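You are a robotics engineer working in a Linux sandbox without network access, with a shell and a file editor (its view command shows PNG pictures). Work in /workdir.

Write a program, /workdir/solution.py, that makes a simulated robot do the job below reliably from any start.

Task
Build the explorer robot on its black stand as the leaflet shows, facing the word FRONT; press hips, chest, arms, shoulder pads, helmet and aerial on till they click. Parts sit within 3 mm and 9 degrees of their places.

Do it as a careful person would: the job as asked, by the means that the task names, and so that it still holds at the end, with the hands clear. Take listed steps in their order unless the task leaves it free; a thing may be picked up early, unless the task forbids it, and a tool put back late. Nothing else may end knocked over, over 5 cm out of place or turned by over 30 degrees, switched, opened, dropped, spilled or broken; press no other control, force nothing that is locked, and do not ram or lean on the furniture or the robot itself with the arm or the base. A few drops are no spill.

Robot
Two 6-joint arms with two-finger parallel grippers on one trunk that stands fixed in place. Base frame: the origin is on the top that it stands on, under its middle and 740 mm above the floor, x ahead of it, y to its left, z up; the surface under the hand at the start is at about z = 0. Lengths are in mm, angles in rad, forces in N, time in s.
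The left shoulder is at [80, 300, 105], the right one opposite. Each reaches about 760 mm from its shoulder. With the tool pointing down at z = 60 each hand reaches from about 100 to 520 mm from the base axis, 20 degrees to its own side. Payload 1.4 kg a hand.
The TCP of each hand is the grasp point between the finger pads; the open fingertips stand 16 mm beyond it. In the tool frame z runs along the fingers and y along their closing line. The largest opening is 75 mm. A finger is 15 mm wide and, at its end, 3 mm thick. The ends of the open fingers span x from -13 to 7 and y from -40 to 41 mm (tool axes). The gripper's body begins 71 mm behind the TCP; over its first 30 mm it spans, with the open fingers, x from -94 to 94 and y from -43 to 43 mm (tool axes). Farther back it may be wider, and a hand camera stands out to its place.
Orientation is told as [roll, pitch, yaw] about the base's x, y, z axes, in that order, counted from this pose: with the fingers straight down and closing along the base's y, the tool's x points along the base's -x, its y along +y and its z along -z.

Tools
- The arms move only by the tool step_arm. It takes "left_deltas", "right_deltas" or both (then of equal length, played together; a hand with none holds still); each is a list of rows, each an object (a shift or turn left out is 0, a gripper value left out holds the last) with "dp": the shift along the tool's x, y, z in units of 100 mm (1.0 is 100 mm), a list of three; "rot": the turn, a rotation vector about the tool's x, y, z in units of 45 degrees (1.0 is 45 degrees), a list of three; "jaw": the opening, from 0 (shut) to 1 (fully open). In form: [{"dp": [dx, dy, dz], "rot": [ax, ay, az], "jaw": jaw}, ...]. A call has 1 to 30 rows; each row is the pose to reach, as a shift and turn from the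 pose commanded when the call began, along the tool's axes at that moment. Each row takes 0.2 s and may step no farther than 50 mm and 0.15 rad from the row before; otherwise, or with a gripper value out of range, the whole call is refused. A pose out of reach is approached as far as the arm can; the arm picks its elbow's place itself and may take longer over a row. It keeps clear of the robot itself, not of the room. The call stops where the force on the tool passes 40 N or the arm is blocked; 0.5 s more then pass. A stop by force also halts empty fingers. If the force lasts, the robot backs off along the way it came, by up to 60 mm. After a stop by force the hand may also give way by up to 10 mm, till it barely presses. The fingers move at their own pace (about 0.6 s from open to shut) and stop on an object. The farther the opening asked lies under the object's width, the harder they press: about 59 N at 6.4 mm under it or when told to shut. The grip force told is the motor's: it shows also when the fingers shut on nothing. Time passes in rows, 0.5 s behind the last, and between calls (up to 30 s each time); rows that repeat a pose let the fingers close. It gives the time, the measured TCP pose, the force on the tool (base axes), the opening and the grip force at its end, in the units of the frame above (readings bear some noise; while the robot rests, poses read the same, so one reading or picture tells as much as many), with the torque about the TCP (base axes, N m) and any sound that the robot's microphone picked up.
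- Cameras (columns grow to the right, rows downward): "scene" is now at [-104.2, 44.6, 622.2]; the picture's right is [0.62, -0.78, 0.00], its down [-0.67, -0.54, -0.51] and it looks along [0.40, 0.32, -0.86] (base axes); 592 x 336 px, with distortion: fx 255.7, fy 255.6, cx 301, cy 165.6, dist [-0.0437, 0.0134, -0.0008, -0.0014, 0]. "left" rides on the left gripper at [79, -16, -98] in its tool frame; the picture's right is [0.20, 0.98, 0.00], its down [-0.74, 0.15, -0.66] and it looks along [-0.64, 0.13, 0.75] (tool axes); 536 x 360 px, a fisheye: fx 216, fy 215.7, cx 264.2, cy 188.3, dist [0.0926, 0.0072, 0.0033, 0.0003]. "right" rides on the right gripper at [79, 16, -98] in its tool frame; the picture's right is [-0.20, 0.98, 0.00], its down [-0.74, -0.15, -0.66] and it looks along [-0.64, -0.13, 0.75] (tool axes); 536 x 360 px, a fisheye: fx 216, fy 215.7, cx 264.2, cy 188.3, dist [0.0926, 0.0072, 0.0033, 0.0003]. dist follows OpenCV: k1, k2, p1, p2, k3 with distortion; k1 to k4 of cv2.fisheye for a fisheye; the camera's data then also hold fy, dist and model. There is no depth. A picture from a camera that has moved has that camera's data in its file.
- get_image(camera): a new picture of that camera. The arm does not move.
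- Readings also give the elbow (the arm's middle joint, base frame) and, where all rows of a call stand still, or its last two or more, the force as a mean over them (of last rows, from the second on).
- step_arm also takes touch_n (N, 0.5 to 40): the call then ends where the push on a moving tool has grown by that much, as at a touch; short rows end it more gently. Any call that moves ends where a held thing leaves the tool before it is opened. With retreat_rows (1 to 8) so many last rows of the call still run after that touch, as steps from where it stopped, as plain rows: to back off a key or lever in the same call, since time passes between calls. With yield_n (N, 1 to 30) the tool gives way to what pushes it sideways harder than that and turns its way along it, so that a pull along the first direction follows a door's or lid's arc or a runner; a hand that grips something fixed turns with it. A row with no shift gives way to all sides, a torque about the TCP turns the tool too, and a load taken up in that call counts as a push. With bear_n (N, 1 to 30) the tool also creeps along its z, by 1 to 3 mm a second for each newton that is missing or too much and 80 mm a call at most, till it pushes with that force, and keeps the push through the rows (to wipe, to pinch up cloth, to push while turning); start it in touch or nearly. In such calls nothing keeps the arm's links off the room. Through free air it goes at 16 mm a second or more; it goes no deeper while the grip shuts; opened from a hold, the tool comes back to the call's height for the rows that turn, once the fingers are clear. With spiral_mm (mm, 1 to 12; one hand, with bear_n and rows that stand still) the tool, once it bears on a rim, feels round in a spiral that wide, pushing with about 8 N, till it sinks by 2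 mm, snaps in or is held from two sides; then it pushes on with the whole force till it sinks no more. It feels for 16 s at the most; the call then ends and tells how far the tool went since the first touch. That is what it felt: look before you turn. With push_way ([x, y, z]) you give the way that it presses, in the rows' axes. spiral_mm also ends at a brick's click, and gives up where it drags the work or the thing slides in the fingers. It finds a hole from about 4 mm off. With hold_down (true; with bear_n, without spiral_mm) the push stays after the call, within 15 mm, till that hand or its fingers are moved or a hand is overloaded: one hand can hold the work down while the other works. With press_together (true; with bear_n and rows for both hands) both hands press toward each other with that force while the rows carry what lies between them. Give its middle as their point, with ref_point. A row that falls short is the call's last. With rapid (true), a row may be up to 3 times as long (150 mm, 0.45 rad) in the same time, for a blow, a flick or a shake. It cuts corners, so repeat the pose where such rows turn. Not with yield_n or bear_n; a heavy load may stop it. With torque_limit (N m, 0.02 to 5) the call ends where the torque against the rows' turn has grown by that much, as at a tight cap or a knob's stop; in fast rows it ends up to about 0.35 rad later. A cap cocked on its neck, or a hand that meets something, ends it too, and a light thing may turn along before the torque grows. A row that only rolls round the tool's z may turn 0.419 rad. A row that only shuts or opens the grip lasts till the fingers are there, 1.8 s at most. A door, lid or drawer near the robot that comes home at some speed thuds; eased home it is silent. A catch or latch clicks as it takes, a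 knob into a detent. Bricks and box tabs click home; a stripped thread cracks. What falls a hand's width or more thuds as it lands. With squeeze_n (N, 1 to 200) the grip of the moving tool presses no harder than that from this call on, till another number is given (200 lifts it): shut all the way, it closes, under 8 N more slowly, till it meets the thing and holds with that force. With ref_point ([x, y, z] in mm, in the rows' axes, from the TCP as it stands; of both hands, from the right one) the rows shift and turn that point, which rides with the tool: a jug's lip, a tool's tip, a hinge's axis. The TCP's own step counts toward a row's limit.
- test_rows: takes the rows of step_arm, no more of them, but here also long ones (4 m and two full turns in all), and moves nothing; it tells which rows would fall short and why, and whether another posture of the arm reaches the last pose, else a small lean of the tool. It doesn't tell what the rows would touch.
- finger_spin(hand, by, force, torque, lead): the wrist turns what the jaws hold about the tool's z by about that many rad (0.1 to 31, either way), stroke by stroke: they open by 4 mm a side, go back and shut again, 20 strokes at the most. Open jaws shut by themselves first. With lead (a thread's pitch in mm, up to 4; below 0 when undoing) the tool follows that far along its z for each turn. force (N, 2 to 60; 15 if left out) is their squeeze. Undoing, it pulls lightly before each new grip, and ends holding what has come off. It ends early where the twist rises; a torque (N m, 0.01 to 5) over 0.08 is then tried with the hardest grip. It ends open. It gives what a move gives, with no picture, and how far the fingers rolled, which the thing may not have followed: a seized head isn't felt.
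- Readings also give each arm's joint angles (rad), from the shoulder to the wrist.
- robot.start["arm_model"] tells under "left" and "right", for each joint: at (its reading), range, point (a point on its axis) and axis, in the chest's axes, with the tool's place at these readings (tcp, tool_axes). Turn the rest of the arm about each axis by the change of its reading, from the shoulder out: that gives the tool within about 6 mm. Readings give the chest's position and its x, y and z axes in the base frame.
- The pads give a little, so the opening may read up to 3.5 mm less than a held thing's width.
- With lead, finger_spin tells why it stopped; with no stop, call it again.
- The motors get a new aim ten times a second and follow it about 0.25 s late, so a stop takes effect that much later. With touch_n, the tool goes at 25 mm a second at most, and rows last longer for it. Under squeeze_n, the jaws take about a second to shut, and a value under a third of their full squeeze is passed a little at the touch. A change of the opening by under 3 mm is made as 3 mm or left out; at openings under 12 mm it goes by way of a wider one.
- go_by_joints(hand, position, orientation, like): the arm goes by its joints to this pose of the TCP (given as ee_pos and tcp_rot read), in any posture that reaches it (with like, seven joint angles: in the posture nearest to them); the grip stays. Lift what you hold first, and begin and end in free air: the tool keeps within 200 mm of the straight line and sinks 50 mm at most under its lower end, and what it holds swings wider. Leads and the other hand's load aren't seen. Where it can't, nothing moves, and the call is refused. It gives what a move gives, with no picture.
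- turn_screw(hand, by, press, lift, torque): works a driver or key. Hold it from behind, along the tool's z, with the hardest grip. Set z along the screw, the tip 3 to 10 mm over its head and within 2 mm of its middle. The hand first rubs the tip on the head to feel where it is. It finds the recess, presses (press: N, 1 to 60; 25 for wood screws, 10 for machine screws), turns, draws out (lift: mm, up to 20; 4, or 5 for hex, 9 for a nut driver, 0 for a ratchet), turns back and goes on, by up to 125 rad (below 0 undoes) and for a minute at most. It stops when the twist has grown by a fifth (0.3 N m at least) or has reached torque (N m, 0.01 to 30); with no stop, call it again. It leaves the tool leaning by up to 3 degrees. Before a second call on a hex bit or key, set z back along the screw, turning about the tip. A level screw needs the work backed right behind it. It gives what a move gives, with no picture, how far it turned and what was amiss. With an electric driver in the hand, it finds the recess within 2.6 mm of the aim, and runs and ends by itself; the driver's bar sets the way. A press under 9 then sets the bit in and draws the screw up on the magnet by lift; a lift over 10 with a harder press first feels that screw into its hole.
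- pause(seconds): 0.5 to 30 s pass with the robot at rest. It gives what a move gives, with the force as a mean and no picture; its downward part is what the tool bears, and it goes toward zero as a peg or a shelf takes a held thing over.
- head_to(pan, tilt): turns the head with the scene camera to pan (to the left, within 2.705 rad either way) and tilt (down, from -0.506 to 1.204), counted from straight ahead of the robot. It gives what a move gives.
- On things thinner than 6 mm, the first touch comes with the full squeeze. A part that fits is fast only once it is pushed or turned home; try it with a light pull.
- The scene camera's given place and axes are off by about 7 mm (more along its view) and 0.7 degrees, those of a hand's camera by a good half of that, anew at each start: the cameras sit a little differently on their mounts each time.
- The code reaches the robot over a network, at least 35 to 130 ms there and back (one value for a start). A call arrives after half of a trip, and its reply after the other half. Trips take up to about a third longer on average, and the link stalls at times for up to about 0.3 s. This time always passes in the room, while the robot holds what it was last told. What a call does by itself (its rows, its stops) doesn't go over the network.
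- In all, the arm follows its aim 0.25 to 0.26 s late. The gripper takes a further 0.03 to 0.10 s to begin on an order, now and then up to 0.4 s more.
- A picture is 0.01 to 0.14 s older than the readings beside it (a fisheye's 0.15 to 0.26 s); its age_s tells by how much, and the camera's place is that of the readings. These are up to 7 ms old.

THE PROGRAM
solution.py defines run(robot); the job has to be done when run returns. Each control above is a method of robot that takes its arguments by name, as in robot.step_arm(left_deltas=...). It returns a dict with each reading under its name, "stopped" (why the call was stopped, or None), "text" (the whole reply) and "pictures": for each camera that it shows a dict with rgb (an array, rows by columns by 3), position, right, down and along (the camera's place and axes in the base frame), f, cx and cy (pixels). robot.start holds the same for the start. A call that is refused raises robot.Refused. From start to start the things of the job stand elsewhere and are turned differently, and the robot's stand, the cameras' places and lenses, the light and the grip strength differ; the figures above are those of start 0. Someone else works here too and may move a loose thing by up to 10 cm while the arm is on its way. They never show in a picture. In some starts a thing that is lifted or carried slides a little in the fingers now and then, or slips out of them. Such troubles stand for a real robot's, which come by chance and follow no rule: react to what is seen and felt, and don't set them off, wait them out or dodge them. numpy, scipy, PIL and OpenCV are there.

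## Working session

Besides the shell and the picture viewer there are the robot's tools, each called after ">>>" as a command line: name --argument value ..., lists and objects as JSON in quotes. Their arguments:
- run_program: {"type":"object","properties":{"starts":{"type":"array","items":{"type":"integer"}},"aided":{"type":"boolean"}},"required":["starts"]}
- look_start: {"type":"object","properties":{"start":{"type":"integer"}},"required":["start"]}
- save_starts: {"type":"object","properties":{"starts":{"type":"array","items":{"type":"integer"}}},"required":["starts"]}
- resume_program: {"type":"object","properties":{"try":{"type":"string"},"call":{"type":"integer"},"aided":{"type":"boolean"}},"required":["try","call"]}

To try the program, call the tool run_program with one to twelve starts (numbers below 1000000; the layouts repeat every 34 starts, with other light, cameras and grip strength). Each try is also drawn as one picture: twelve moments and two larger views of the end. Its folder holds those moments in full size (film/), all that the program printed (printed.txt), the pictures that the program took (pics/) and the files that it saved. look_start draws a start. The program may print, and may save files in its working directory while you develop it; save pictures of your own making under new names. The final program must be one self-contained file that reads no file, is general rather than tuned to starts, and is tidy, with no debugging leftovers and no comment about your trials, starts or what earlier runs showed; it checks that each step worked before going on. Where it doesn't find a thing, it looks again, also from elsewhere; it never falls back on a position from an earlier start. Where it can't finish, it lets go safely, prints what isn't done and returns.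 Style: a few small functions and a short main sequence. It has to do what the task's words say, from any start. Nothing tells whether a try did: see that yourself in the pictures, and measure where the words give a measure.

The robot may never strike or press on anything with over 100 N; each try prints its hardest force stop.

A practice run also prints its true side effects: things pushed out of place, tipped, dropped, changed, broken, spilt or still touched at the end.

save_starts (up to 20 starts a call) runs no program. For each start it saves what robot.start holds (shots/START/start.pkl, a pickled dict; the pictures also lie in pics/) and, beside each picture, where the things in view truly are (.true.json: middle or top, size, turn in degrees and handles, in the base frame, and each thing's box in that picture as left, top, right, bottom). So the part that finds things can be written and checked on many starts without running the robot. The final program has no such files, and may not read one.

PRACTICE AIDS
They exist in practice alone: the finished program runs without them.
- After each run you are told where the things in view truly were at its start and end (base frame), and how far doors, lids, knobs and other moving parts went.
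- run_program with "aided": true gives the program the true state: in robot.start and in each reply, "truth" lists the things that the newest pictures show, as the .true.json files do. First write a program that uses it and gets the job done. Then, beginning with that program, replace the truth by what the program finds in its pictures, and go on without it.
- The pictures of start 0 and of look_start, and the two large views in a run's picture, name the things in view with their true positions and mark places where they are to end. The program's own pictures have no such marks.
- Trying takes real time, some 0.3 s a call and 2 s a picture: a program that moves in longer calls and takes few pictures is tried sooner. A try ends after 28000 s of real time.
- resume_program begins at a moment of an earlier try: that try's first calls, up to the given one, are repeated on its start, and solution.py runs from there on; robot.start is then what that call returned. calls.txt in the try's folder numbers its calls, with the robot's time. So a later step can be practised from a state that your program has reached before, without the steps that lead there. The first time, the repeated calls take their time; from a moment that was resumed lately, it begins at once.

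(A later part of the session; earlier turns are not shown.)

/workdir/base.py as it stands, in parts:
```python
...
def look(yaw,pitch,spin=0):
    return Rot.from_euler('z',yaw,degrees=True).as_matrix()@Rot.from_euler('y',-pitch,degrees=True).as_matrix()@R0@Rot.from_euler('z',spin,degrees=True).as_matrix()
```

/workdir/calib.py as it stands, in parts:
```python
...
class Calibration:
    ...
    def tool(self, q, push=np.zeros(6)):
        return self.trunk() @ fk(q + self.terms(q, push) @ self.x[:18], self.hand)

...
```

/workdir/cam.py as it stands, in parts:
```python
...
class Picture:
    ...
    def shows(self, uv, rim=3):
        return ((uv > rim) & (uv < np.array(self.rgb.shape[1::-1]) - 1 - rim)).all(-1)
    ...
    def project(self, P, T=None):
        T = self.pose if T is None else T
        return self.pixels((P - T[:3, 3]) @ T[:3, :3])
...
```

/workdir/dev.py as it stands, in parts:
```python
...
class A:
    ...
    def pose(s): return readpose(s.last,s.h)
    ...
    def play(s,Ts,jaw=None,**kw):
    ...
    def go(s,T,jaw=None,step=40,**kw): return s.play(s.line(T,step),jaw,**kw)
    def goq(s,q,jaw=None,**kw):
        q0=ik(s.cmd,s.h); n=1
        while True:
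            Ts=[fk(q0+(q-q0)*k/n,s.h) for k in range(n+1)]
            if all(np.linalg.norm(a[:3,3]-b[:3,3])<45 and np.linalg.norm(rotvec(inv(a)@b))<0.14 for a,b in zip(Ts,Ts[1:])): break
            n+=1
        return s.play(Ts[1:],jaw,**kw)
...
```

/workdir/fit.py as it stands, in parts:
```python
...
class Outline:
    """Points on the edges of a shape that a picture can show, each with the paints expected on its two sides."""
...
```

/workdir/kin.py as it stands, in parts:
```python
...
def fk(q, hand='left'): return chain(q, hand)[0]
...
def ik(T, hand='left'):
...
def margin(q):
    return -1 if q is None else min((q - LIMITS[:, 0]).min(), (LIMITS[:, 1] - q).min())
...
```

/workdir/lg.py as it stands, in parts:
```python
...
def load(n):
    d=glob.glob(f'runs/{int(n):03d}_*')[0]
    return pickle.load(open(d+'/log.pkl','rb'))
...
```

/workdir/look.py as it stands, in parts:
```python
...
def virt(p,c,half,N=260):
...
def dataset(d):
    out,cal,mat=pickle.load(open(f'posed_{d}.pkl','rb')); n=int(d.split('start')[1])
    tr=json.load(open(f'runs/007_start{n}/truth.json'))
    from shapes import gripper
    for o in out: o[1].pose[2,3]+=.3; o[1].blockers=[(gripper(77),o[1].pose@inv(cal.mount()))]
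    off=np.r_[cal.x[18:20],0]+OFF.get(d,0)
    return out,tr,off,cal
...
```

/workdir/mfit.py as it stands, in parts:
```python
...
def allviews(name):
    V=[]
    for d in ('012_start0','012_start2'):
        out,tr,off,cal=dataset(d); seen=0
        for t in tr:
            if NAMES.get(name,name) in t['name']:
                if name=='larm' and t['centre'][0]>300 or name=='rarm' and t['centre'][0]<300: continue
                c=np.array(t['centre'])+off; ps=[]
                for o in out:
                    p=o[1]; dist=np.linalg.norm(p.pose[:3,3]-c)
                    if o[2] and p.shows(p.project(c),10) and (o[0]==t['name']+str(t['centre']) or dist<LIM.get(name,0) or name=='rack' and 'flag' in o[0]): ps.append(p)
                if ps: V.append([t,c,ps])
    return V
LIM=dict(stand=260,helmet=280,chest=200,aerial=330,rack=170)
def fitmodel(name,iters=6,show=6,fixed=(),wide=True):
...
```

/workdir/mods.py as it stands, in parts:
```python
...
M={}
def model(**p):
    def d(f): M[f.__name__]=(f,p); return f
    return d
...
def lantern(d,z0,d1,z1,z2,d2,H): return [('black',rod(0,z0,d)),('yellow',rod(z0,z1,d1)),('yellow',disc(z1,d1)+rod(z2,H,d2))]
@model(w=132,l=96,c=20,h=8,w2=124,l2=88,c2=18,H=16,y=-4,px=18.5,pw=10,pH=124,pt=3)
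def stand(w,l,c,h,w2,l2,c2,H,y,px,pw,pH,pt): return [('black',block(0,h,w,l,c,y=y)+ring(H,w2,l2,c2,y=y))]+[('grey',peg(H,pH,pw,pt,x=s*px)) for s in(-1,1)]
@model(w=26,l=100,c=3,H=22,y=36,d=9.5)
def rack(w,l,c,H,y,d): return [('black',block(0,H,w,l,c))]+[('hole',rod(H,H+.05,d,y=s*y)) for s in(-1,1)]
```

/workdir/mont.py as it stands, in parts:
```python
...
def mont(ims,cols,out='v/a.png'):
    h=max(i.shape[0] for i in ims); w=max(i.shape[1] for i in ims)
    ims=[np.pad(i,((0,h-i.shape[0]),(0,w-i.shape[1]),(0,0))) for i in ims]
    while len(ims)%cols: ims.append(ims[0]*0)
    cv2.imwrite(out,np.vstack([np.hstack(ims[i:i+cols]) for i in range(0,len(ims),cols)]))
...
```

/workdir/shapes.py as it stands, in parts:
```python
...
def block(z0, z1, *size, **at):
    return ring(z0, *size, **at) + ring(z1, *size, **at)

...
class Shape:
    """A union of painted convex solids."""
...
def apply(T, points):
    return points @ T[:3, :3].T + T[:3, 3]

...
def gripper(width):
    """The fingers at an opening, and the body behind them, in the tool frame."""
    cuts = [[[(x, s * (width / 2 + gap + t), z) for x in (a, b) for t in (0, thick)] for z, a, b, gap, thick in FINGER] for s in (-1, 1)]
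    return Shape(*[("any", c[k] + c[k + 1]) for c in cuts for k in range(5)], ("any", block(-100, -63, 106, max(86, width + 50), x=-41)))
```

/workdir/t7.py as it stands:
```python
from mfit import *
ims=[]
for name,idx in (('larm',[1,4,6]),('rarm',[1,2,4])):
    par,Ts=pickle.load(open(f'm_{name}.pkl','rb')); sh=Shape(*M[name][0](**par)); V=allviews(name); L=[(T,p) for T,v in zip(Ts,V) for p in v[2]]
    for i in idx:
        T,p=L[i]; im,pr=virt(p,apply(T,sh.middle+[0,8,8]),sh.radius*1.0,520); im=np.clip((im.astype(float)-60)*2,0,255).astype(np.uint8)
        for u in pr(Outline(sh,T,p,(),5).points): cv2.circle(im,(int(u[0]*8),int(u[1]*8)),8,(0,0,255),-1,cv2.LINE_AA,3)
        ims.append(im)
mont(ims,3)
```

View /workdir/v/b.png

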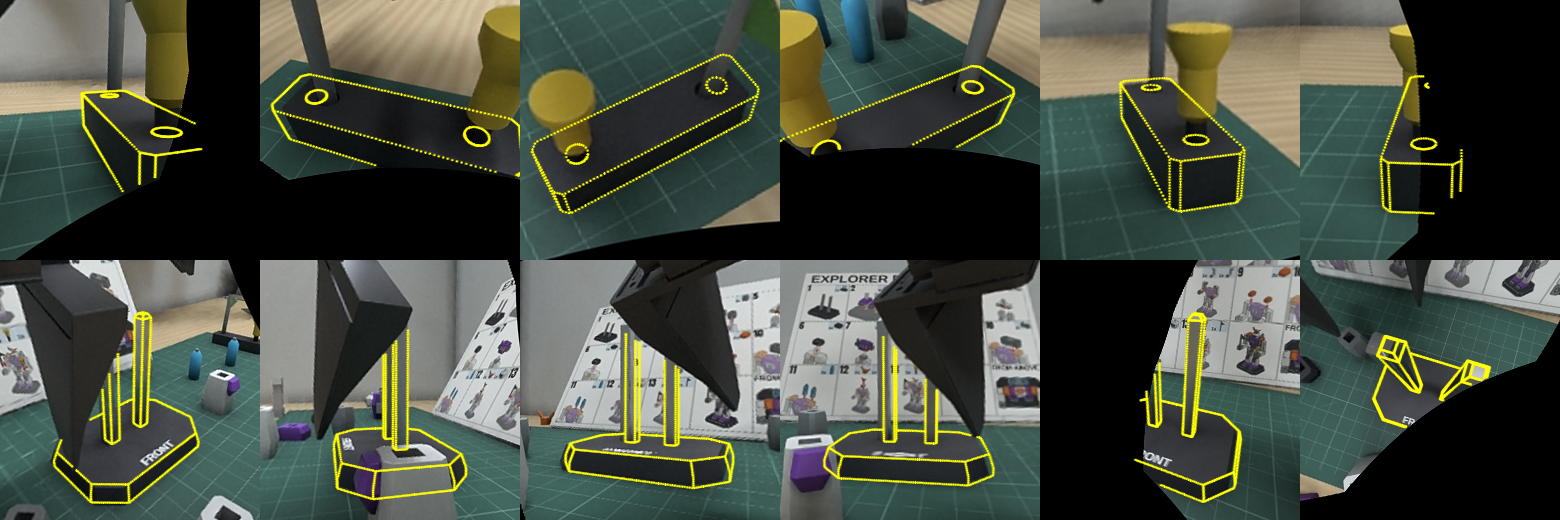

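View /workdir/v/a.png

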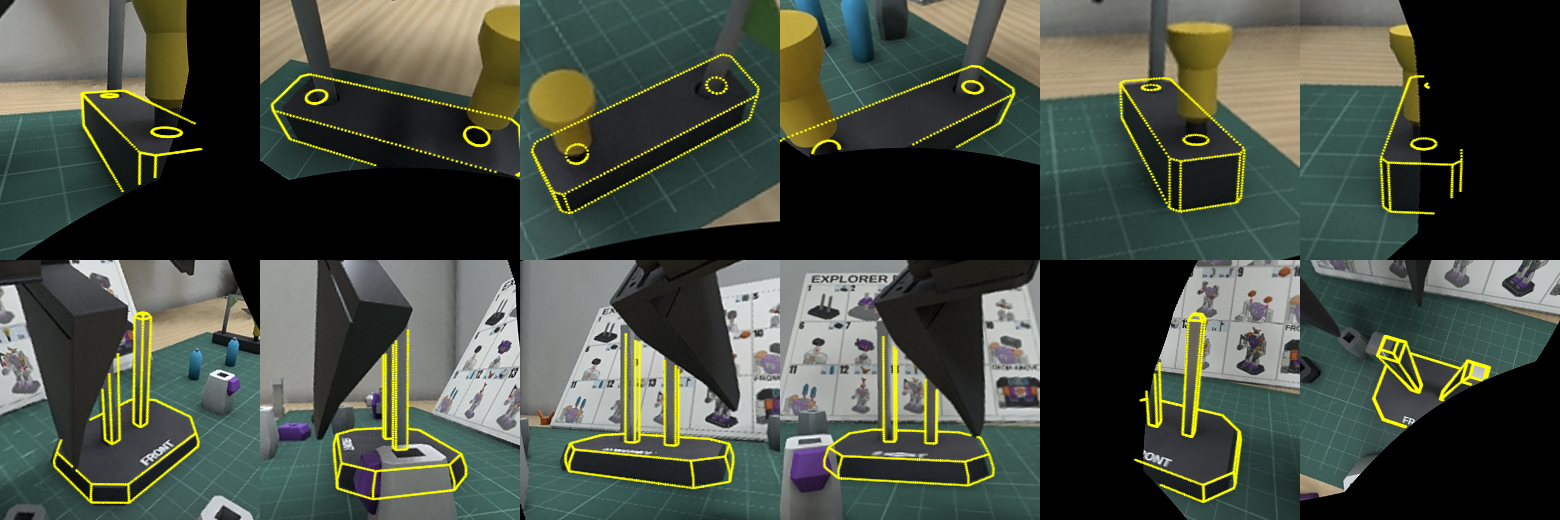

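```bash
cd /workdir; sed -i 's/T,p=L\[i\]/T,p=L[min(i,len(L)-1)]/' t7.py; rm m_stand.pkl m_rack.pkl; sed -i 's/@model(w=26,l=100,c=3,H=22,y=36,d=9.5)/@model(w=28,l=100,c=3,H=20,y=32,d=9.5)/; s/@model(w=132,l=96,c=20,h=8,w2=124,l2=88,c2=18,H=16,y=-4,/@model(w=132,l=96,c=20,h=6,w2=126,l2=90,c2=19,H=16,y=-4,/' mods.py; python - <<'E' | sed 's/np.float64//g'
from mfit import *
LIM['stand']=330
fitmodel('stand',10,1,fixed=('w','l'),wide=False); fitmodel('rack',10,1)
E
python t7.py
```

```text
stand size [132.   96.  124.3] q 0.29 c=19.4,h=2.8,w2=128.9,l2=88.4,c2=19.6,H=15.6,y=-3.8,px=18.5,pw=9.5,pH=124.3,pt=3.0
   off [([1.5, 1.9], (0.2)), ([-2.3, -1.5], (0.3))]
rack size [27.6 95.8 19.7] q 0.39 w=27.6,l=95.8,c=3.1,H=19.6,y=32.1,d=9.4
   off [([22.9, -23.0], (-0.0)), ([22.9, -22.9], (-0.0))]
```

View /workdir/v/a.png

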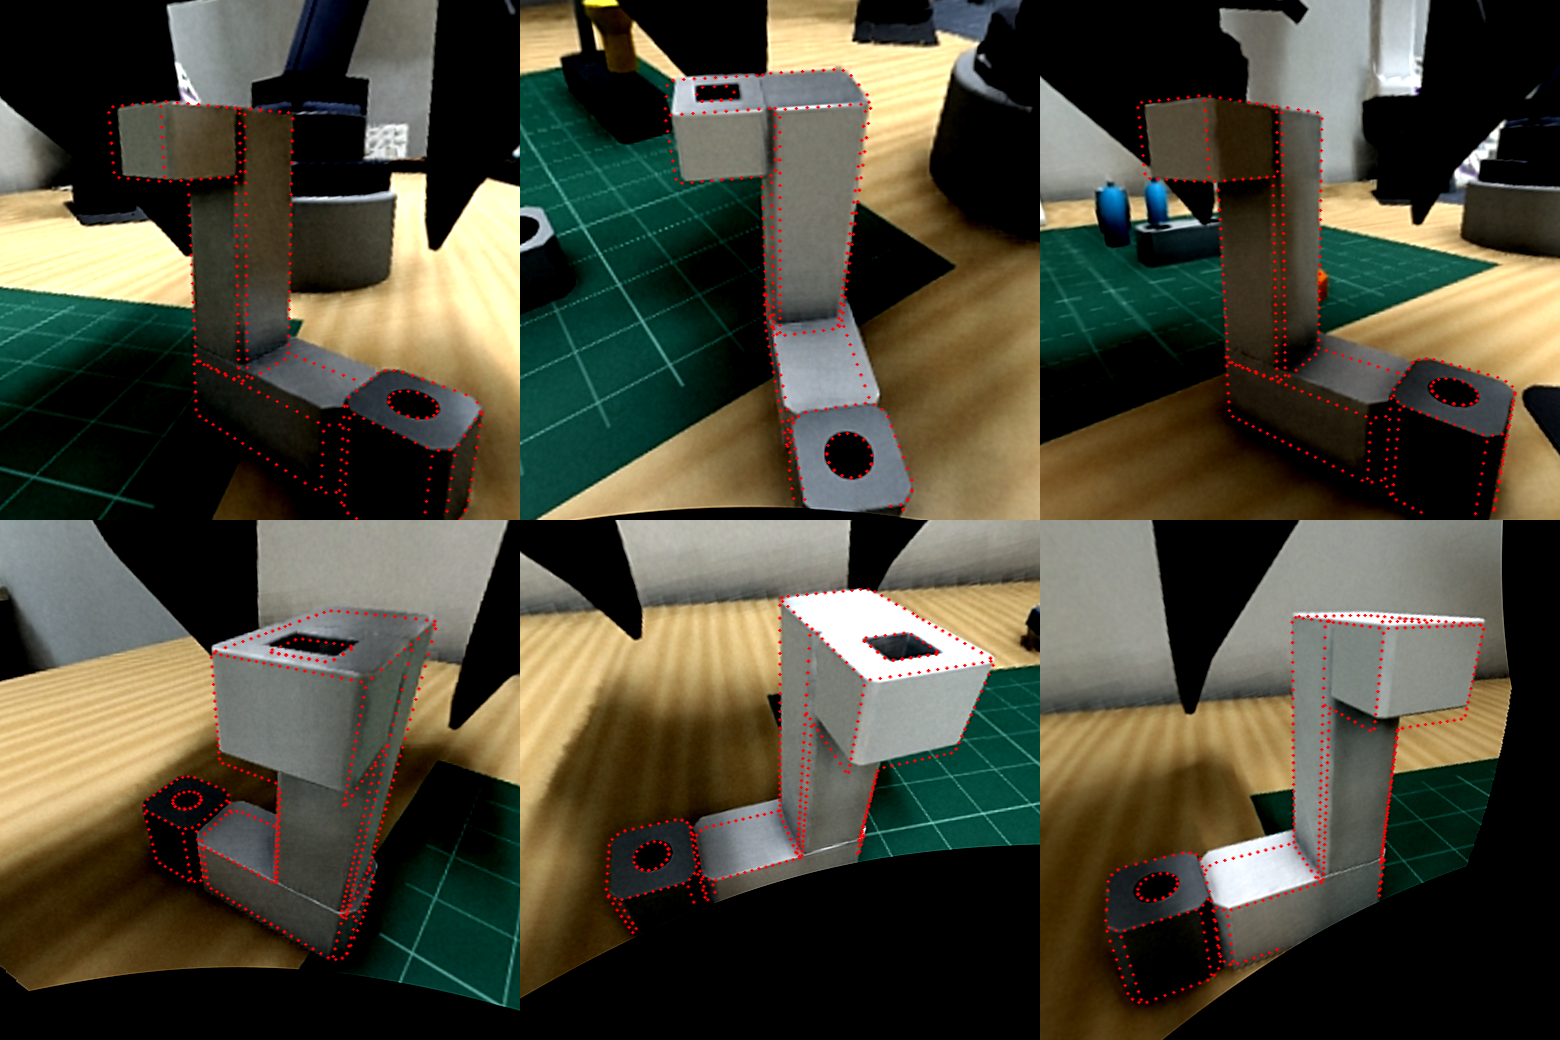

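```bash
cd /workdir; sed -i 's/^AP=.*/AP=dict(H=75,b0=63,bw=17,bl=16,bx=0.5,hole=7.5,ux=18.5,uw=18,ul=18,fh=18,fw=20,fl=44,fy=-12,hw=20,hl=20,hh=22,hy=-44,hd=8.6,fc=3,hc=2.6,uc=1.5)/' mods.py; rm m_?arm.pkl; python - <<'E' | sed 's/np.float64//g'
from mfit import *
import mfit
mfit.STANDING=np.diag([1e-2,1e-2,1e4,1e7,1e7,3e3])
LIM['larm']=LIM['rarm']=200
fitmodel('larm',10,1,wide=False); fitmodel('rarm',10,1,wide=False)
LIM['stand']=330
par,Ts=pickle.load(open('m_stand.pkl','rb')); sh=Shape(*M['stand'][0](**par)); V=allviews('stand'); L=[(T,p) for T,v in zip(Ts,V) for p in v[2]]
def q(T,p):
    l=Outline(sh,T,p); return len(l.uv)
L.sort(key=lambda a:-q(*a)); ims=[]
for T,p in L[:12:2]:
    im,pr=virt(p,apply(T,np.array([0,0,12.])),85,520); im=np.clip(255*(im/120.)**.7,0,255).astype(np.uint8)
    for u in pr(Outline(sh,T,p,(),8).points): cv2.circle(im,(int(u[0]*8),int(u[1]*8)),8,(0,0,255),-1,cv2.LINE_AA,3)
    ims.append(im[100:420])
mont(ims,3)
A=[]
for d in ('012_start0','012_start2'):
    out,tr,off,cal=dataset(d); t=[t for t in tr if 'aerial' in t['name']][0]; c=t['centre']+off
    ps=sorted([o[1] for o in out if o[2] and o[1].shows(o[1].project(c),10)],key=lambda p:np.linalg.norm(p.pose[:3,3]-c))[:6]
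    for p in ps:
        im,pr=virt(p,c,32); l=(p.pose[:3,3]-c)@rz(np.radians(t['yaw']))
        cv2.putText(im,'az%d el%d d%d'%(np.degrees(np.arctan2(l[0],-l[1])),np.degrees(np.arctan2(l[2],np.hypot(*l[:2]))),np.linalg.norm(l)),(2,12),0,.4,(0,255,255)); A.append(im)
mont(A,6,'v/b.png')
E
```

```text
larm size [35.2 65.1 74.9] q 0.33 H=74.9,b0=62.4,bw=16.1,bl=16.6,bx=1.0,hole=7.7,ux=18.3,uw=17.8,ul=17.9,fh=18.2,fw=19.3,fl=45.3,fy=-11.5,hw=19.7,hl=20.0,hh=21.7,hy=-44.0,hd=8.6,fc=3.5,hc=2.7,uc=1.3
   off [([-0.1, 0.8], (1.7)), ([-0.5, 0.2], (1.5))]
rarm size [36.3 65.2 74.7] q 0.35 H=74.7,b0=62.9,bw=16.8,bl=16.8,bx=0.2,hole=8.0,ux=18.0,uw=18.8,ul=18.0,fh=17.4,fw=20.3,fl=45.2,fy=-11.7,hw=19.8,hl=19.9,hh=22.0,hy=-44.3,hd=8.4,fc=3.2,hc=2.6,uc=1.6
   off [([0.1, -0.2], (-0.4)), ([-0.5, -0.3], (-0.7))]
```

View /workdir/v/a.png

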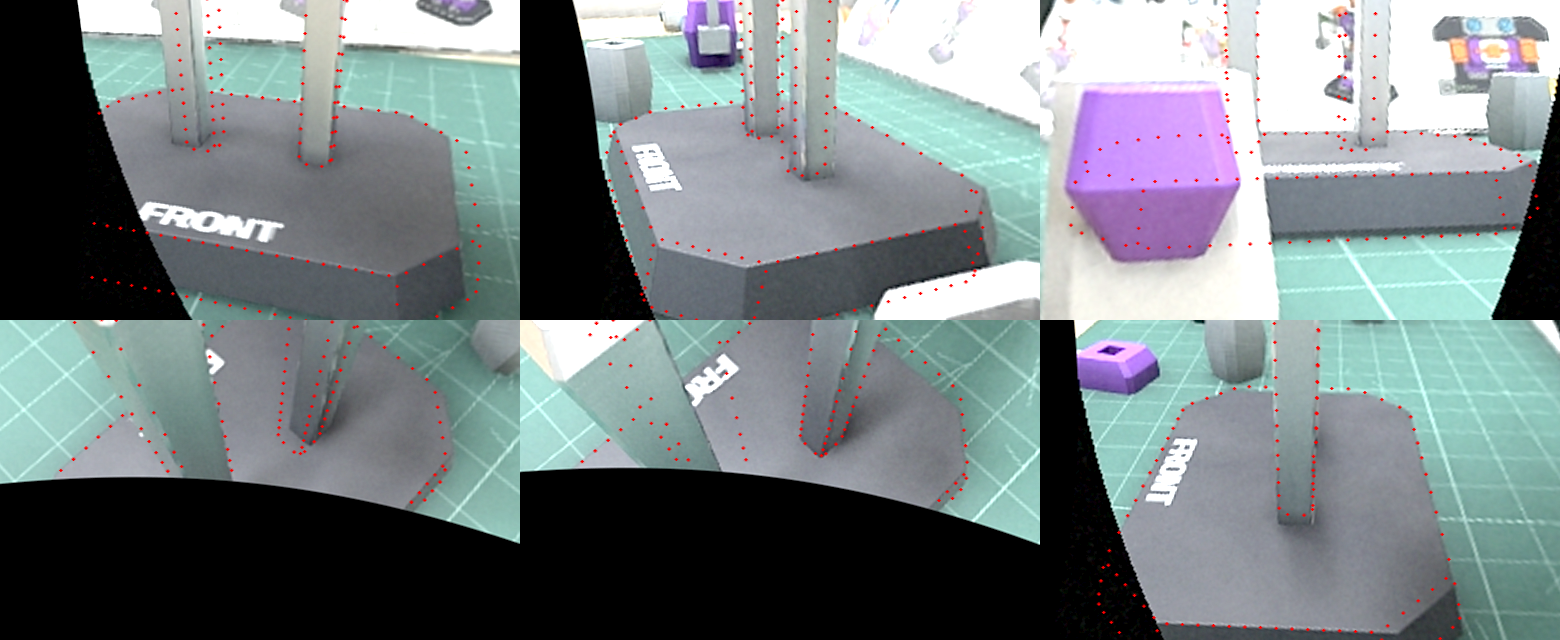

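View /workdir/v/b.png

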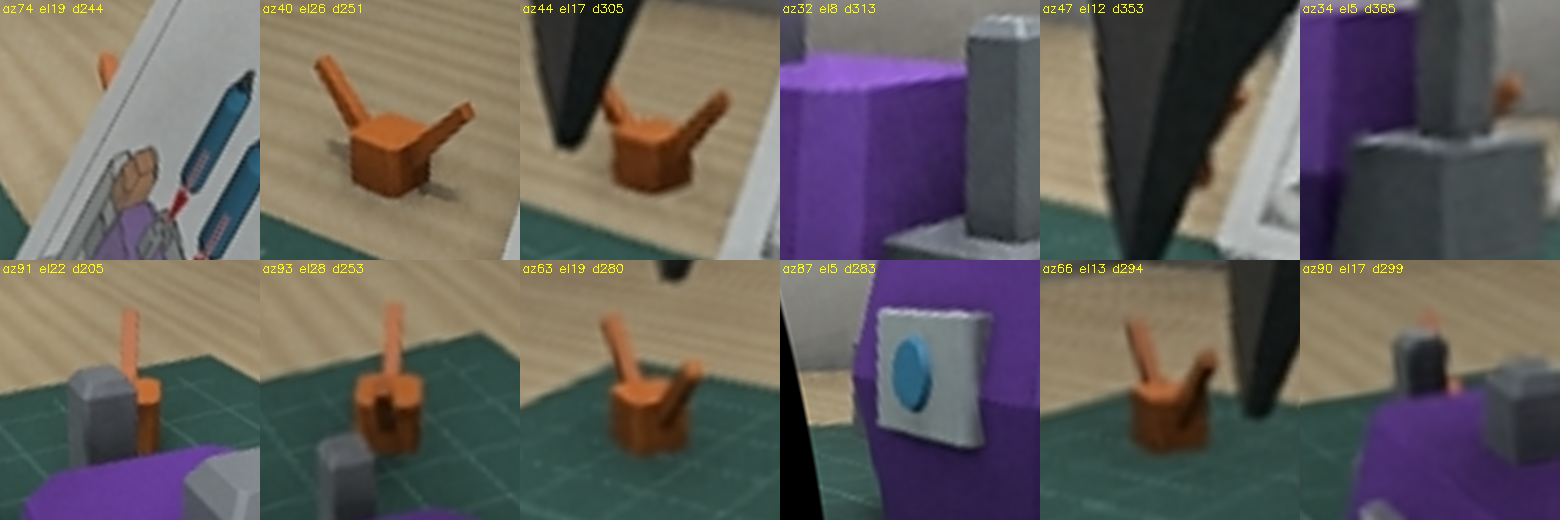

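```bash
cd /workdir; rm m_stand.pkl; sed -i 's/@model(w=132,l=96,c=20,h=6,w2=126,l2=90,c2=19,H=16,y=-4,px=18.5/@model(w=132,l=96,c=20,h=1,w2=124,l2=88,c2=19,H=16,y=-4,px=21/' mods.py; cat >> mods.py <<'E'
@model(w=16,l=16,c=2,H=13,x0=7,z0=9,x1=22.5,z1=26.5,x2=22.5,z2=26.5,t=4,ty=4)
def aerial(w,l,c,H,x0,z0,x1,z1,x2,z2,t,ty):
    def bar(s,x,z):
        n=np.array([z-z0,-(x-x0)]); n=n/np.linalg.norm(n)*t/2
        return [(s*(a+k*n[0]),y,b+k*n[1]) for a,b in((x0,z0),(x,z)) for k in(-1,1) for y in(-ty/2,ty/2)]
    return [('orange',block(0,H,w,l,c)),('orange',bar(1,x1,z1)),('orange',bar(-1,x2,z2))]
E
python - <<'E' | sed 's/np.float64//g'
from mfit import *
import mfit
LIM['stand']=330; LIM['aerial']=310
ims=fitmodel('stand',12,6,fixed=('w','l','h'))
mfit.STANDING=np.diag([1e-2,1e-2,1e4,1e7,1e7,3e4])
ims+=fitmodel('aerial',10,6,wide=False)
mont(ims,6)
E
```

```text
stand size [132.   96.  124.4] q 0.40 c=16.8,w2=124.4,l2=88.3,c2=15.0,H=15.6,y=-3.9,px=21.1,pw=9.4,pH=124.4,pt=3.1
   off [([-0.3, 0.3], (-0.1)), ([-0.3, 0.3], (-0.1))]
aerial size [47.9 15.7 27.6] q 0.43 w=16.1?,l=15.7,c=2.2,H=13.4,x0=6.9?,z0=8.8?,x1=22.8?,z1=25.5,x2=22.5?,z2=26.4,t=3.6,ty=4.4
   off [([0.5, -0.3], (0.2)), ([0.6, 0.4], (-0.0))]
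```

View /workdir/v/a.png

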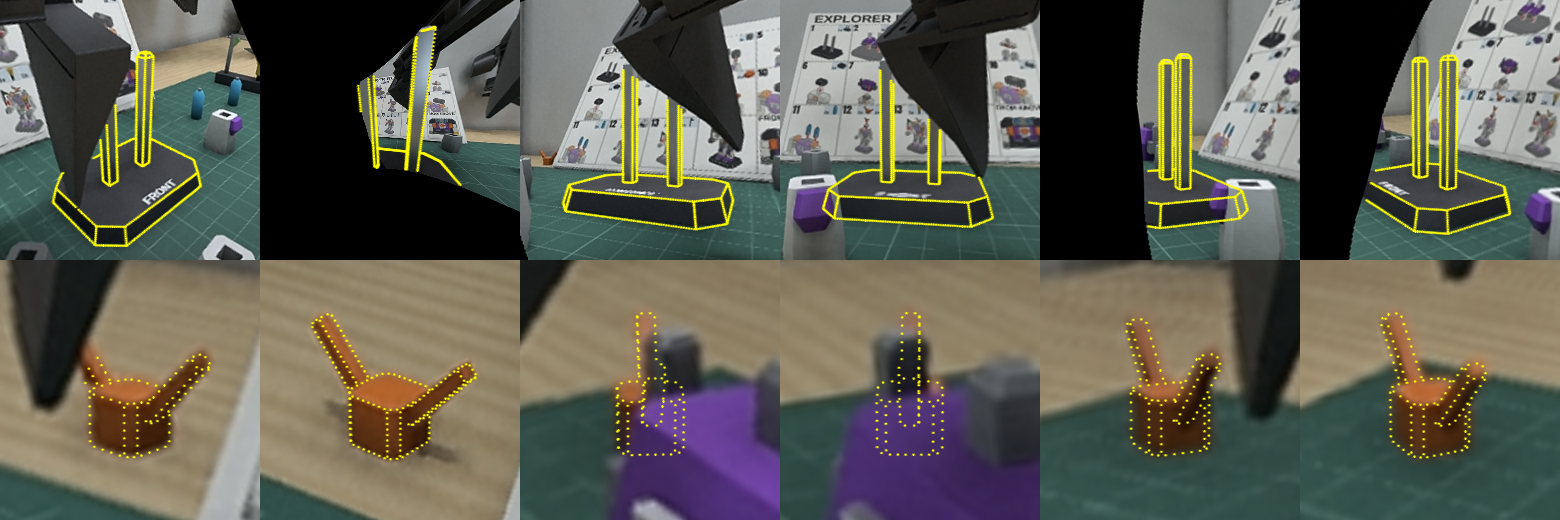

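```bash
cd /workdir
tail -n 40 runs/009_start0/solution.py; tail -n 30 runs/010_start0/solution.py; head -c 2500 runs/009_start0/printed.txt
```

```text
import sys; sys.path.insert(0,'/workdir')
from dev import *
def run(robot):
    a=A(robot)
    rng=np.random.default_rng(0)
    q0=ik(pose(tool(-45,30),[429,250,190])); a.goq(q0)
    band=np.array([.005,.017,.012,.014,.011,.011])
    def trial(name,f,n=8):
        E=[]
        for k in range(n):
            q=q0+rng.normal(0,.003,6)
            a.goq(q0+rng.choice([-1,1],6)*0.03)
            a.play([fk(x) for x in f(q)]); E.append(ik(a.pose())-q)
        E=np.array(E); print(name,'mean',(E.mean(0)*1000).round(1),'sd',(E.std(0)*1000).round(1),'tcp sd',(E@jac(q0)[:3].T).std(0).round(2))
    d=np.array([1,1,-1,1,1,1])*band
    trial('ramp3',lambda q:[q-2.5*d,q-2.5*d,q-1.5*d,q-.7*d,q,q,q])
    trial('ramp8',lambda q:[q-2.5*d,q-2.5*d]+[q-2.5*d*(1-k/8) for k in range(1,9)]+[q,q])
    trial('step',lambda q:[q-2.5*d,q-2.5*d,q-2.5*d,q,q,q])
    trial('dither1',lambda q:[q+(-1)**k*d*(3.5-2.5*k/10) for k in range(11)]+[q,q])
    trial('dither2',lambda q:[q+(-1)**(k//2)*d*(2.4-1.6*k/20) for k in range(20)]+[q,q])
    trial('dither1long',lambda q:[q+(-1)**k*d*(3.5-2.5*k/24) for k in range(25)]+[q,q])
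    a.goq(q0)
    for amp in (1.3,1.6,2.0,2.5,3.0):
        out=[]
        for sg in (1,1,1,-1,-1,-1):
            q=ik(a.pose()); a.play([fk(q+sg*amp*band),fk(q+sg*band*.3),fk(q+sg*band*.3)]); out.append((ik(a.pose())-q)*1000)
        print(amp,np.array(out).T.round(0).astype(int).tolist())
    b=A(robot,'right')
    a.goq(ik(pose(tool(-20,15),[330,130,170])))
    b.goq(ik(pose(tool(75,55),[330,0,230])))
    for jaw in (1,0.5,0):
        a.play([a.cmd]*5,jaw=jaw); a.shot(); b.shot()
    for yaw in (-60,-100,30):
        a.goq(ik(pose(tool(yaw,15),[330,130,170])),jaw=1);a.play([a.cmd]*3); a.shot(); b.shot()
    a.log+=b.log
    a.save()
    band=np.array([.005,.017,.012,.014,.011,.011])
    def trial(name,f,n=8):
        E=[]
        for k in range(n):
            q=q0+rng.normal(0,.003,6)
            a.goq(q0+rng.choice([-1,1],6)*0.03)
            a.play([fk(x) for x in f(q)]); E.append(ik(a.pose())-q)
        E=np.array(E); print(name,'mean',(E.mean(0)*1000).round(1),'sd',(E.std(0)*1000).round(1),'tcp sd',(E@jac(q0)[:3].T).std(0).round(2))
    d=np.array([1,1,-1,1,1,1])*band
    trial('ramp3',lambda q:[q-2.5*d,q-2.5*d,q-1.5*d,q-.7*d,q,q,q])
    trial('ramp8',lambda q:[q-2.5*d,q-2.5*d]+[q-2.5*d*(1-k/8) for k in range(1,9)]+[q,q])
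    trial('step',lambda q:[q-2.5*d,q-2.5*d,q-2.5*d,q,q,q])
    trial('dither1',lambda q:[q+(-1)**k*d*(3.5-2.5*k/10) for k in range(11)]+[q,q])
    trial('dither2',lambda q:[q+(-1)**(k//2)*d*(2.4-1.6*k/20) for k in range(20)]+[q,q])
    trial('dither1long',lambda q:[q+(-1)**k*d*(3.5-2.5*k/24) for k in range(25)]+[q,q])
    a.goq(q0)
    for amp in (1.3,1.6,2.0,2.5,3.0):
        out=[]
        for sg in (1,1,1,-1,-1,-1):
            q=ik(a.pose()); a.play([fk(q+sg*amp*band),fk(q+sg*band*.3),fk(q+sg*band*.3)]); out.append((ik(a.pose())-q)*1000)
        print(amp,np.array(out).T.round(0).astype(int).tolist())
    b=A(robot,'right')
    a.goq(ik(pose(tool(-20,15),[330,130,170])))
    b.goq(ik(pose(tool(75,55),[330,0,230])))
    for jaw in (1,0.5,0):
        a.play([a.cmd]*5,jaw=jaw); a.shot(); b.shot()
    for yaw in (-60,-100,30):
        a.goq(ik(pose(tool(yaw,15),[330,130,170])),jaw=1);a.play([a.cmd]*3); a.shot(); b.shot()
    a.log+=b.log
    a.save()
Traceback (most recent call last):
  File "solution.py", line 16, in run
    trial('ramp3',lambda q:[q-2.5*d,q-2.5*d,q-1.5*d,q-.7*d,q,q,q])
    ~~~~~^^^^^^^^^^^^^^^^^^^^^^^^^^^^^^^^^^^^^^^^^^^^^^^^^^^^^^^^^
  File "solution.py", line 13, in trial
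    a.play([fk(x) for x in f(q)]); E.append(ik(a.pose())-q)
    ~~~~~~^^^^^^^^^^^^^^^^^^^^^^^
  File "/workdir/dev.py", line 27, in play
    s.last=s.r.step_arm(**{s.h+'_deltas':s.rows(part,jaw)},**kw)
           ~~~~~~~~~~~~^^^^^^^^^^^^^^^^^^^^^^^^^^^^^^^^^^^^^^^^^
Refused: row 1 steps farther than a row can; nothing moved
```

```bash
cd /workdir; cat > solution.py <<'E'
import sys; sys.path.insert(0,'/workdir')
from dev import *
def run(robot):
    a=A(robot); rng=np.random.default_rng(0); D=[]
    a.goq(ik(pose(tool(0,25),[370,294,200])))
    print(robot.get_image(camera='left').keys())
    band=np.array([.005,.017,.012,.014,.011,.011])
    n=0
    while n<14:
        az=rng.uniform(-80,30); r=rng.uniform(200,600); z=rng.uniform(170,260)
        p=[60+r*np.cos(np.radians(az)),300+r*np.sin(np.radians(az)),z]
        q=ik(pose(tool(az+rng.uniform(-50,50),rng.uniform(10,60)),p))
        if margin(q)<.1 or (p[0]-p[1])>260 or (fk(q)@[79,-16,-98,1])[2]<170: continue
        n+=1; s=rng.choice([-1,1],6); a.goq(q); rec=[q,s]
        for sg in (1,-1):
            d=s*sg*band
            a.play([fk(q-k*d) for k in (2.5,2.5,1.5,.7,0,0)]); rec.append(ik(a.pose())-q)
            a.last=robot.pause(seconds=1.5); rec.append(ik(a.pose())-q)
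            if n<5:
                out=[]
                for k in range(1,7): a.play([fk(q+s*sg*.002*k)]*2); out.append((ik(a.pose())-q-rec[-1])*s*sg*1000)
                print('small steps',np.array(out).T.round(1).tolist())
        D.append(rec)
    pickle.dump(D,open('D.pkl','wb'))
    # stiffness: shut fingers on the mat
    for yaw,pitch,p in ((-45,30,[300,235,0]),):
        a.goq(ik(pose(tool(yaw,pitch),[p[0],p[1],120])),jaw=0)
        a.go(pose(tool(yaw,pitch),[p[0],p[1],30]))
        for z in list(range(25,-36,-6))+list(range(-29,30,6)):
            a.play([pose(tool(yaw,pitch),[p[0],p[1],z])]*3)
            print(z,a.last['left_ee_pos'],a.last['left_mean force'],((ik(a.cmd)-ik(a.pose()))*1000).round(0),a.last['left_ft_torque'])
            if abs(a.last['left_wrist_force'][2])>25: break
E
```

```text
(no output)
```

>>> run_program --starts '[0,2]' --aided true

```text
start 0: the program ran to its end; ended at 197 s after 129 calls; force stops 0; side effects: none; picture: runs/013_start0/film.png
truly, at the start (base frame, mm): purple boot middle [432.0, 398.0, 8.0], turned -150.0 degrees; white shin middle [371.0, 360.0, 22.0], turned -132.0 degrees; grey thigh middle [486.0, 357.0, 18.0], turned 178.0 degrees; purple boot middle [256.0, 282.0, 8.0], turned -158.0 degrees; white shin middle [322.0, 179.0, 22.0], turned -136.0 degrees; grey thigh middle [411.0, 103.0, 18.0], turned -113.0 degrees; black waist middle [532.0, 445.0, 8.0], turned -150.0 degrees; blue air tank middle [335.0, 97.0, 23.0], turned -137.0 degrees; blue air tank middle [266.0, 46.0, 23.0], turned -163.0 degrees; grey backpack middle [200.0, 112.0, 11.0], turned -136.0 degrees; flag middle [236.0, -78.0, 47.0], turned -135.0 degrees; yellow lantern middle [202.0, -21.0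, 33.0], turned -135.0 degrees; white hip block middle [426.0, 515.0, 25.0], turned -114.0 degrees; purple chest middle [637.0, 381.0, 29.0], turned -147.0 degrees; white arm middle [512.0, 569.0, 38.0], turned -129.0 degrees; white arm middle [96.0, 132.0, 38.0], turned -163.0 degrees
truly, at the end (base frame, mm): purple boot middle [432.0, 398.0, 8.0], turned -150.0 degrees; white shin middle [371.0, 360.0, 22.0], turned -132.0 degrees; grey thigh middle [486.0, 357.0, 18.0], turned 178.0 degrees; purple boot middle [256.0, 282.0, 8.0], turned -158.0 degrees; white shin middle [322.0, 179.0, 22.0], turned -136.0 degrees; grey thigh middle [411.0, 103.0, 18.0], turned -113.0 degrees; black waist middle [532.0, 445.0, 8.0], turned -150.0 degrees; blue air tank middle [335.0, 97.0, 23.0], turned -137.0 degrees; blue air tank middle [266.0, 46.0, 23.0], turned -163.0 degrees; grey backpack middle [200.0, 112.0, 11.0], turned -136.0 degrees; flag middle [236.0, -78.0, 47.0], turned -135.0 degrees; yellow lantern middle [202.0, -21.0, 33.0], turned -135.0 degrees; white hip block middle [426.0, 515.0, 25.0], turned -114.0 degrees; purple chest middle [637.0, 381.0, 29.0], turned -147.0 degrees; white arm middle [512.0, 569.0, 38.0], turned -129.0 degrees; white arm middle [96.0, 132.0, 38.0], turned -163.0 degrees
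dict_keys(['stopped', 'text', 'taken', 'truth', 'pictures'])
small steps [[0.8, 1.5, 3.0, 4.5, 6.4, 7.2], [3.0, 6.4, 6.6, 7.0, 7.9, 12.0], [-1.4, 1.8, 3.6, 5.4, 8.8, 9.5], [4.3, 11.7, 12.9, 11.8, 12.6, 19.7], [3.6, 4.7, 4.4, 5.1, 10.0, 11.3], [1.6, 6.2, 8.0, 9.4, 11.3, 11.0]]
small steps [[2.0, 0.8, 1.6, 4.5, 6.0, 7.9], [1.1, 3.0, 3.5, 13.3, 10.0, 10.5], [1.7, 1.2, 1.4, -0.3, 7.4, 8.0], [4.4, 8.9, 9.7, 15.5, 9.7, 13.0], [3.0, 2.3, 2.7, 8.7, 10.6, 14.4], [4.4, 2.3, 2.4, 5.3, 13.0, 16.3]]
small steps [[0.0, 1.0, 2.0, 5.7, 7.5, 10.6], [4.7, 4.9, 4.9, 5.4, 12.2, 14.3], [0.4, 1.0, 1.4, 1.4, 2.9, 2.5], [1.2, 6.1, 6.4, 10.0, 12.4, 12.0], [2.4, 8.6, 7.3, 11.1, 10.5, 7.7], [2.2, 4.7, 5.2, 10.1, 9.5, 8.8]]
small steps [[-1.3, 0.5, 5.5, 6.1, 6.2, 6.7], [0.9, 2.7, 2.5, 10.9, 9.5, 11.3], [1.7, 1.3, 5.7, 4.3, 10.0, 8.3], [1.8, 3.2, 5.4, 3.3, 9.7, 8.0], [12.1, 13.4, 12.7, 12.8, 13.2, 22.3], [3.8, 3.3, 5.7, 6.9, 8.0, 12.4]]
small steps [[-1.0, 1.1, 4.0, 1.6, 5.3, 9.0], [1.2, 5.2, 7.4, 7.6, 6.7, 5.8], [2.6, 5.7, 6.9, 8.1, 7.2, 6.7], [-0.0, 0.4, 4.5, 13.8, 15.4, 18.4], [8.6, 7.3, 9.6, 19.7, 17.8, 20.4], [4.0, 2.3, 7.8, 14.5, 13.9, 18.9]]
small steps [[-4.0, 0.3, 1.8, 6.6, 8.0, 10.6], [0.7, 1.2, 0.1, 4.5, 3.4, 3.7], [2.2, 1.9, 1.9, 4.3, 3.1, 5.3], [3.7, 5.8, 7.6, 8.6, 11.2, 12.3], [15.8, 13.6, 15.0, 12.9, 15.6, 17.0], [10.0, 8.7, 10.1, 8.5, 9.7, 17.7]]
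small steps [[0.8, 4.6, 5.9, 7.4, 10.0, 12.3], [5.4, 5.6, 6.4, 10.4, 15.5, 18.6], [3.8, 4.2, 5.4, 6.2, 13.8, 16.9], [-0.3, 9.0, 8.6, 9.6, 8.8, 5.8], [1.0, 0.2, 1.5, 1.3, 3.0, 7.0], [2.4, 1.9, 6.9, 10.5, 13.8, 23.9]]
small steps [[2.0, 2.0, 2.7, 4.2, 8.2, 7.9], [7.6, 8.0, 9.2, 13.7, 15.3, 19.8], [8.7, 10.3, 12.3, 17.7, 18.0, 20.9], [-0.8, -2.2, -3.1, 2.3, 1.1, 3.0], [2.3, 0.9, 2.2, 4.0, 6.5, 6.4], [5.4, 8.1, 11.4, 11.3, 17.0, 16.6]]
25 [301.4, 235.1, 29.5] [0.13, -0.38, 0.89] [ -7.   7.  15. -16. -16. -13.] [-0.01, -0.03, 0.04]
19 [301.9, 234.9, 24.1] [-0.21, -0.12, 0.68] [ -7.   8.  16. -17. -14. -11.] [0.02, 0.02, 0.03]
13 [302.0, 235.0, 21.6] [-2.25, 1.2, 7.81] [ -6.  15.  26. -35. -13. -10.] [0.04, 0.07, 0.01]
7 [301.9, 234.8, 21.2] [-4.15, 2.56, 13.73] [ -6.  30.  40. -62. -12. -12.] [0.05, 0.11, -0.02]
1 [301.6, 234.1, 20.8] [-6.69, 3.88, 20.86] [ -5.  47.  52. -89.  -6. -13.] [0.07, 0.14, 0.0]
-5 [300.7, 234.5, 18.0] [-8.78, 4.96, 26.57] [   0.   56.   62. -114.   -0.  -12.] [0.06, 0.2, 0.0]

start 2: the program ran to its end; ended at 207 s after 130 calls; force stops 0; side effects: none; picture: runs/013_start2/film.png
truly, at the start (base frame, mm): purple boot middle [365.0, 445.0, 8.0], turned -113.0 degrees; white shin middle [377.0, 349.0, 22.0], turned -105.0 degrees; grey thigh middle [526.0, 301.0, 18.0], turned -154.0 degrees; purple boot middle [234.0, 302.0, 8.0], turned -146.0 degrees; white shin middle [325.0, 159.0, 22.0], turned -158.0 degrees; grey thigh middle [357.0, 84.0, 18.0], turned -154.0 degrees; black waist middle [533.0, 381.0, 8.0], turned -163.0 degrees; blue air tank middle [308.0, 47.0, 23.0], turned -150.0 degrees; blue air tank middle [296.0, 5.0, 23.0], turned -98.0 degrees; grey backpack middle [246.0, 71.0, 11.0], turned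 -136.0 degrees; flag middle [236.0, -78.0, 47.0], turned -135.0 degrees; yellow lantern middle [202.0, -21.0, 33.0], turned -135.0 degrees; white hip block middle [504.0, 495.0, 25.0], turned -108.0 degrees; purple chest middle [643.0, 371.0, 29.0], turned -141.0 degrees; white arm middle [549.0, 584.0, 38.0], turned -129.0 degrees; white arm middle [148.0, 234.0, 38.0], turned -119.0 degrees
truly, at the end (base frame, mm): purple boot middle [365.0, 445.0, 8.0], turned -113.0 degrees; white shin middle [377.0, 349.0, 22.0], turned -105.0 degrees; grey thigh middle [526.0, 301.0, 18.0], turned -154.0 degrees; purple boot middle [234.0, 302.0, 8.0], turned -146.0 degrees; white shin middle [325.0, 159.0, 22.0], turned -158.0 degrees; grey thigh middle [357.0, 84.0, 18.0], turned -154.0 degrees; black waist middle [533.0, 381.0, 8.0], turned -163.0 degrees; blue air tank middle [308.0, 47.0, 23.0], turned -150.0 degrees; blue air tank middle [296.0, 5.0, 23.0], turned -98.0 degrees; grey backpack middle [246.0, 71.0, 11.0], turned -136.0 degrees; flag middle [236.0, -78.0, 47.0], turned -135.0 degrees; yellow lantern middle [202.0, -21.0, 33.0], turned -135.0 degrees; white hip block middle [504.0, 495.0, 25.0], turned -108.0 degrees; purple chest middle [643.0, 371.0, 29.0], turned -141.0 degrees; white arm middle [549.0, 584.0, 38.0], turned -129.0 degrees; white arm middle [148.0, 234.0, 38.0], turned -119.0 degrees
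t_keys(['stopped', 'text', 'taken', 'truth', 'pictures'])
small steps [[0.8, 1.8, 0.4, 2.7, 1.9, 5.3], [5.6, 6.9, 13.1, 10.6, 13.7, 18.9], [0.5, 0.3, 2.1, 5.8, 10.6, 10.7], [4.4, 8.2, 12.8, 12.5, 15.6, 23.8], [0.2, 0.4, -1.8, 6.5, 4.8, 11.2], [0.2, -1.5, -1.5, 3.5, 8.5, 11.4]]
small steps [[1.2, 1.1, 2.3, 3.4, 5.6, 6.0], [-0.4, -0.3, -1.4, 1.9, 1.6, 10.0], [0.1, 0.6, 7.6, 6.4, 7.7, 7.4], [-0.1, 5.7, 5.4, 12.5, 12.5, 20.0], [2.5, 5.0, 5.5, 9.3, 11.1, 9.5], [4.4, 6.0, 8.0, 10.8, 14.7, 10.5]]
small steps [[0.6, 1.5, 4.2, 3.4, 7.5, 9.1], [0.1, 6.3, 5.3, 8.2, 7.8, 10.3], [-0.2, -2.2, 0.3, -1.0, 1.3, 1.0], [0.9, 0.1, 11.6, 10.3, 12.2, 11.6], [1.1, 0.5, 0.8, 10.8, 7.2, 14.0], [0.8, 0.1, 5.9, 11.5, 10.3, 15.1]]
small steps [[-1.0, 1.1, 1.6, 1.9, 3.6, 6.9], [10.8, 11.2, 12.9, 14.3, 16.8, 18.5], [-1.3, -0.4, 0.7, -1.1, 1.1, 0.3], [-2.4, -1.2, -0.3, -2.7, -0.9, -2.0], [6.1, 4.9, 6.3, 6.1, 13.4, 14.5], [2.8, 3.4, 9.5, 9.3, 9.4, 14.5]]
small steps [[5.2, 11.2, 11.2, 11.8, 12.3, 17.2], [3.7, 8.5, 8.6, 8.8, 9.1, 12.8], [2.4, 7.2, 7.6, 8.3, 8.5, 9.1], [4.2, 5.3, 5.0, 13.1, 13.1, 13.3], [-1.3, 1.3, 1.3, 10.2, 10.0, 11.2], [0.9, 4.1, 4.1, 9.6, 9.2, 10.3]]
small steps [[5.4, 6.3, 9.7, 14.4, 11.3, 14.5], [5.4, 6.0, 8.6, 12.7, 11.7, 12.8], [3.8, 4.7, 7.4, 11.8, 11.3, 12.9], [0.1, 4.9, 5.3, 4.1, 5.7, 10.2], [-3.3, -2.4, -3.7, -3.1, 6.4, 4.7], [-2.3, 0.2, -0.6, -0.7, 6.0, 6.8]]
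small steps [[1.5, 2.7, 7.6, 10.0, 11.4, 11.9], [-0.2, 6.7, 9.5, 14.8, 13.5, 12.9], [-1.9, 6.7, 9.6, 11.2, 11.0, 10.6], [2.2, 0.9, -1.5, -1.4, 8.2, 9.9], [-0.2, -0.4, 7.2, 6.5, 8.5, 7.5], [-0.6, 0.7, 12.7, 15.7, 15.7, 14.6]]
small steps [[0.9, 1.8, 1.8, 6.2, 6.0, 7.5], [-0.4, 6.0, 6.2, 5.3, 5.6, 16.2], [-1.1, 7.3, 7.9, 6.2, 7.4, 15.6], [1.9, 2.1, 2.3, 11.2, 9.9, 8.8], [0.6, 0.6, 0.3, 6.2, 5.1, 8.2], [-0.5, 1.1, 2.4, 8.5, 9.7, 12.1]]
25 [302.0, 234.8, 30.4] [-0.27, -0.54, 0.79] [ -6.   9.  15. -15. -12. -10.] [0.03, 0.02, -0.02]
19 [302.2, 235.0, 24.2] [-0.1, -0.49, 0.62] [ -5.   9.  15. -14. -12.  -9.] [0.05, 0.04, 0.03]
13 [300.5, 235.0, 17.9] [-0.47, -0.01, 3.76] [ -4.  11.  14. -21.  -8.  -8.] [0.02, 0.08, -0.03]
7 [300.5, 235.2, 17.6] [-2.97, 1.72, 8.17] [ -3.  25.  30. -51.  -8.  -8.] [0.05, 0.0, -0.01]
1 [300.2, 234.9, 17.2] [-6.04, 3.16, 17.92] [ -0.  41.  42. -79.  -2.  -7.] [0.11, 0.07, 0.01]
-5 [299.5, 234.4, 14.6] [-8.83, 5.0, 24.15] [   1.   49.   54. -104.    3.   -9.] [0.07, 0.15, -0.04]
-11 [299.4, 234.2, 14.2] [-11.84, 6.67, 31.86] [   2.   65.   68. -136.    7.   -8.] [0.11, 0.19, -0.03]
```

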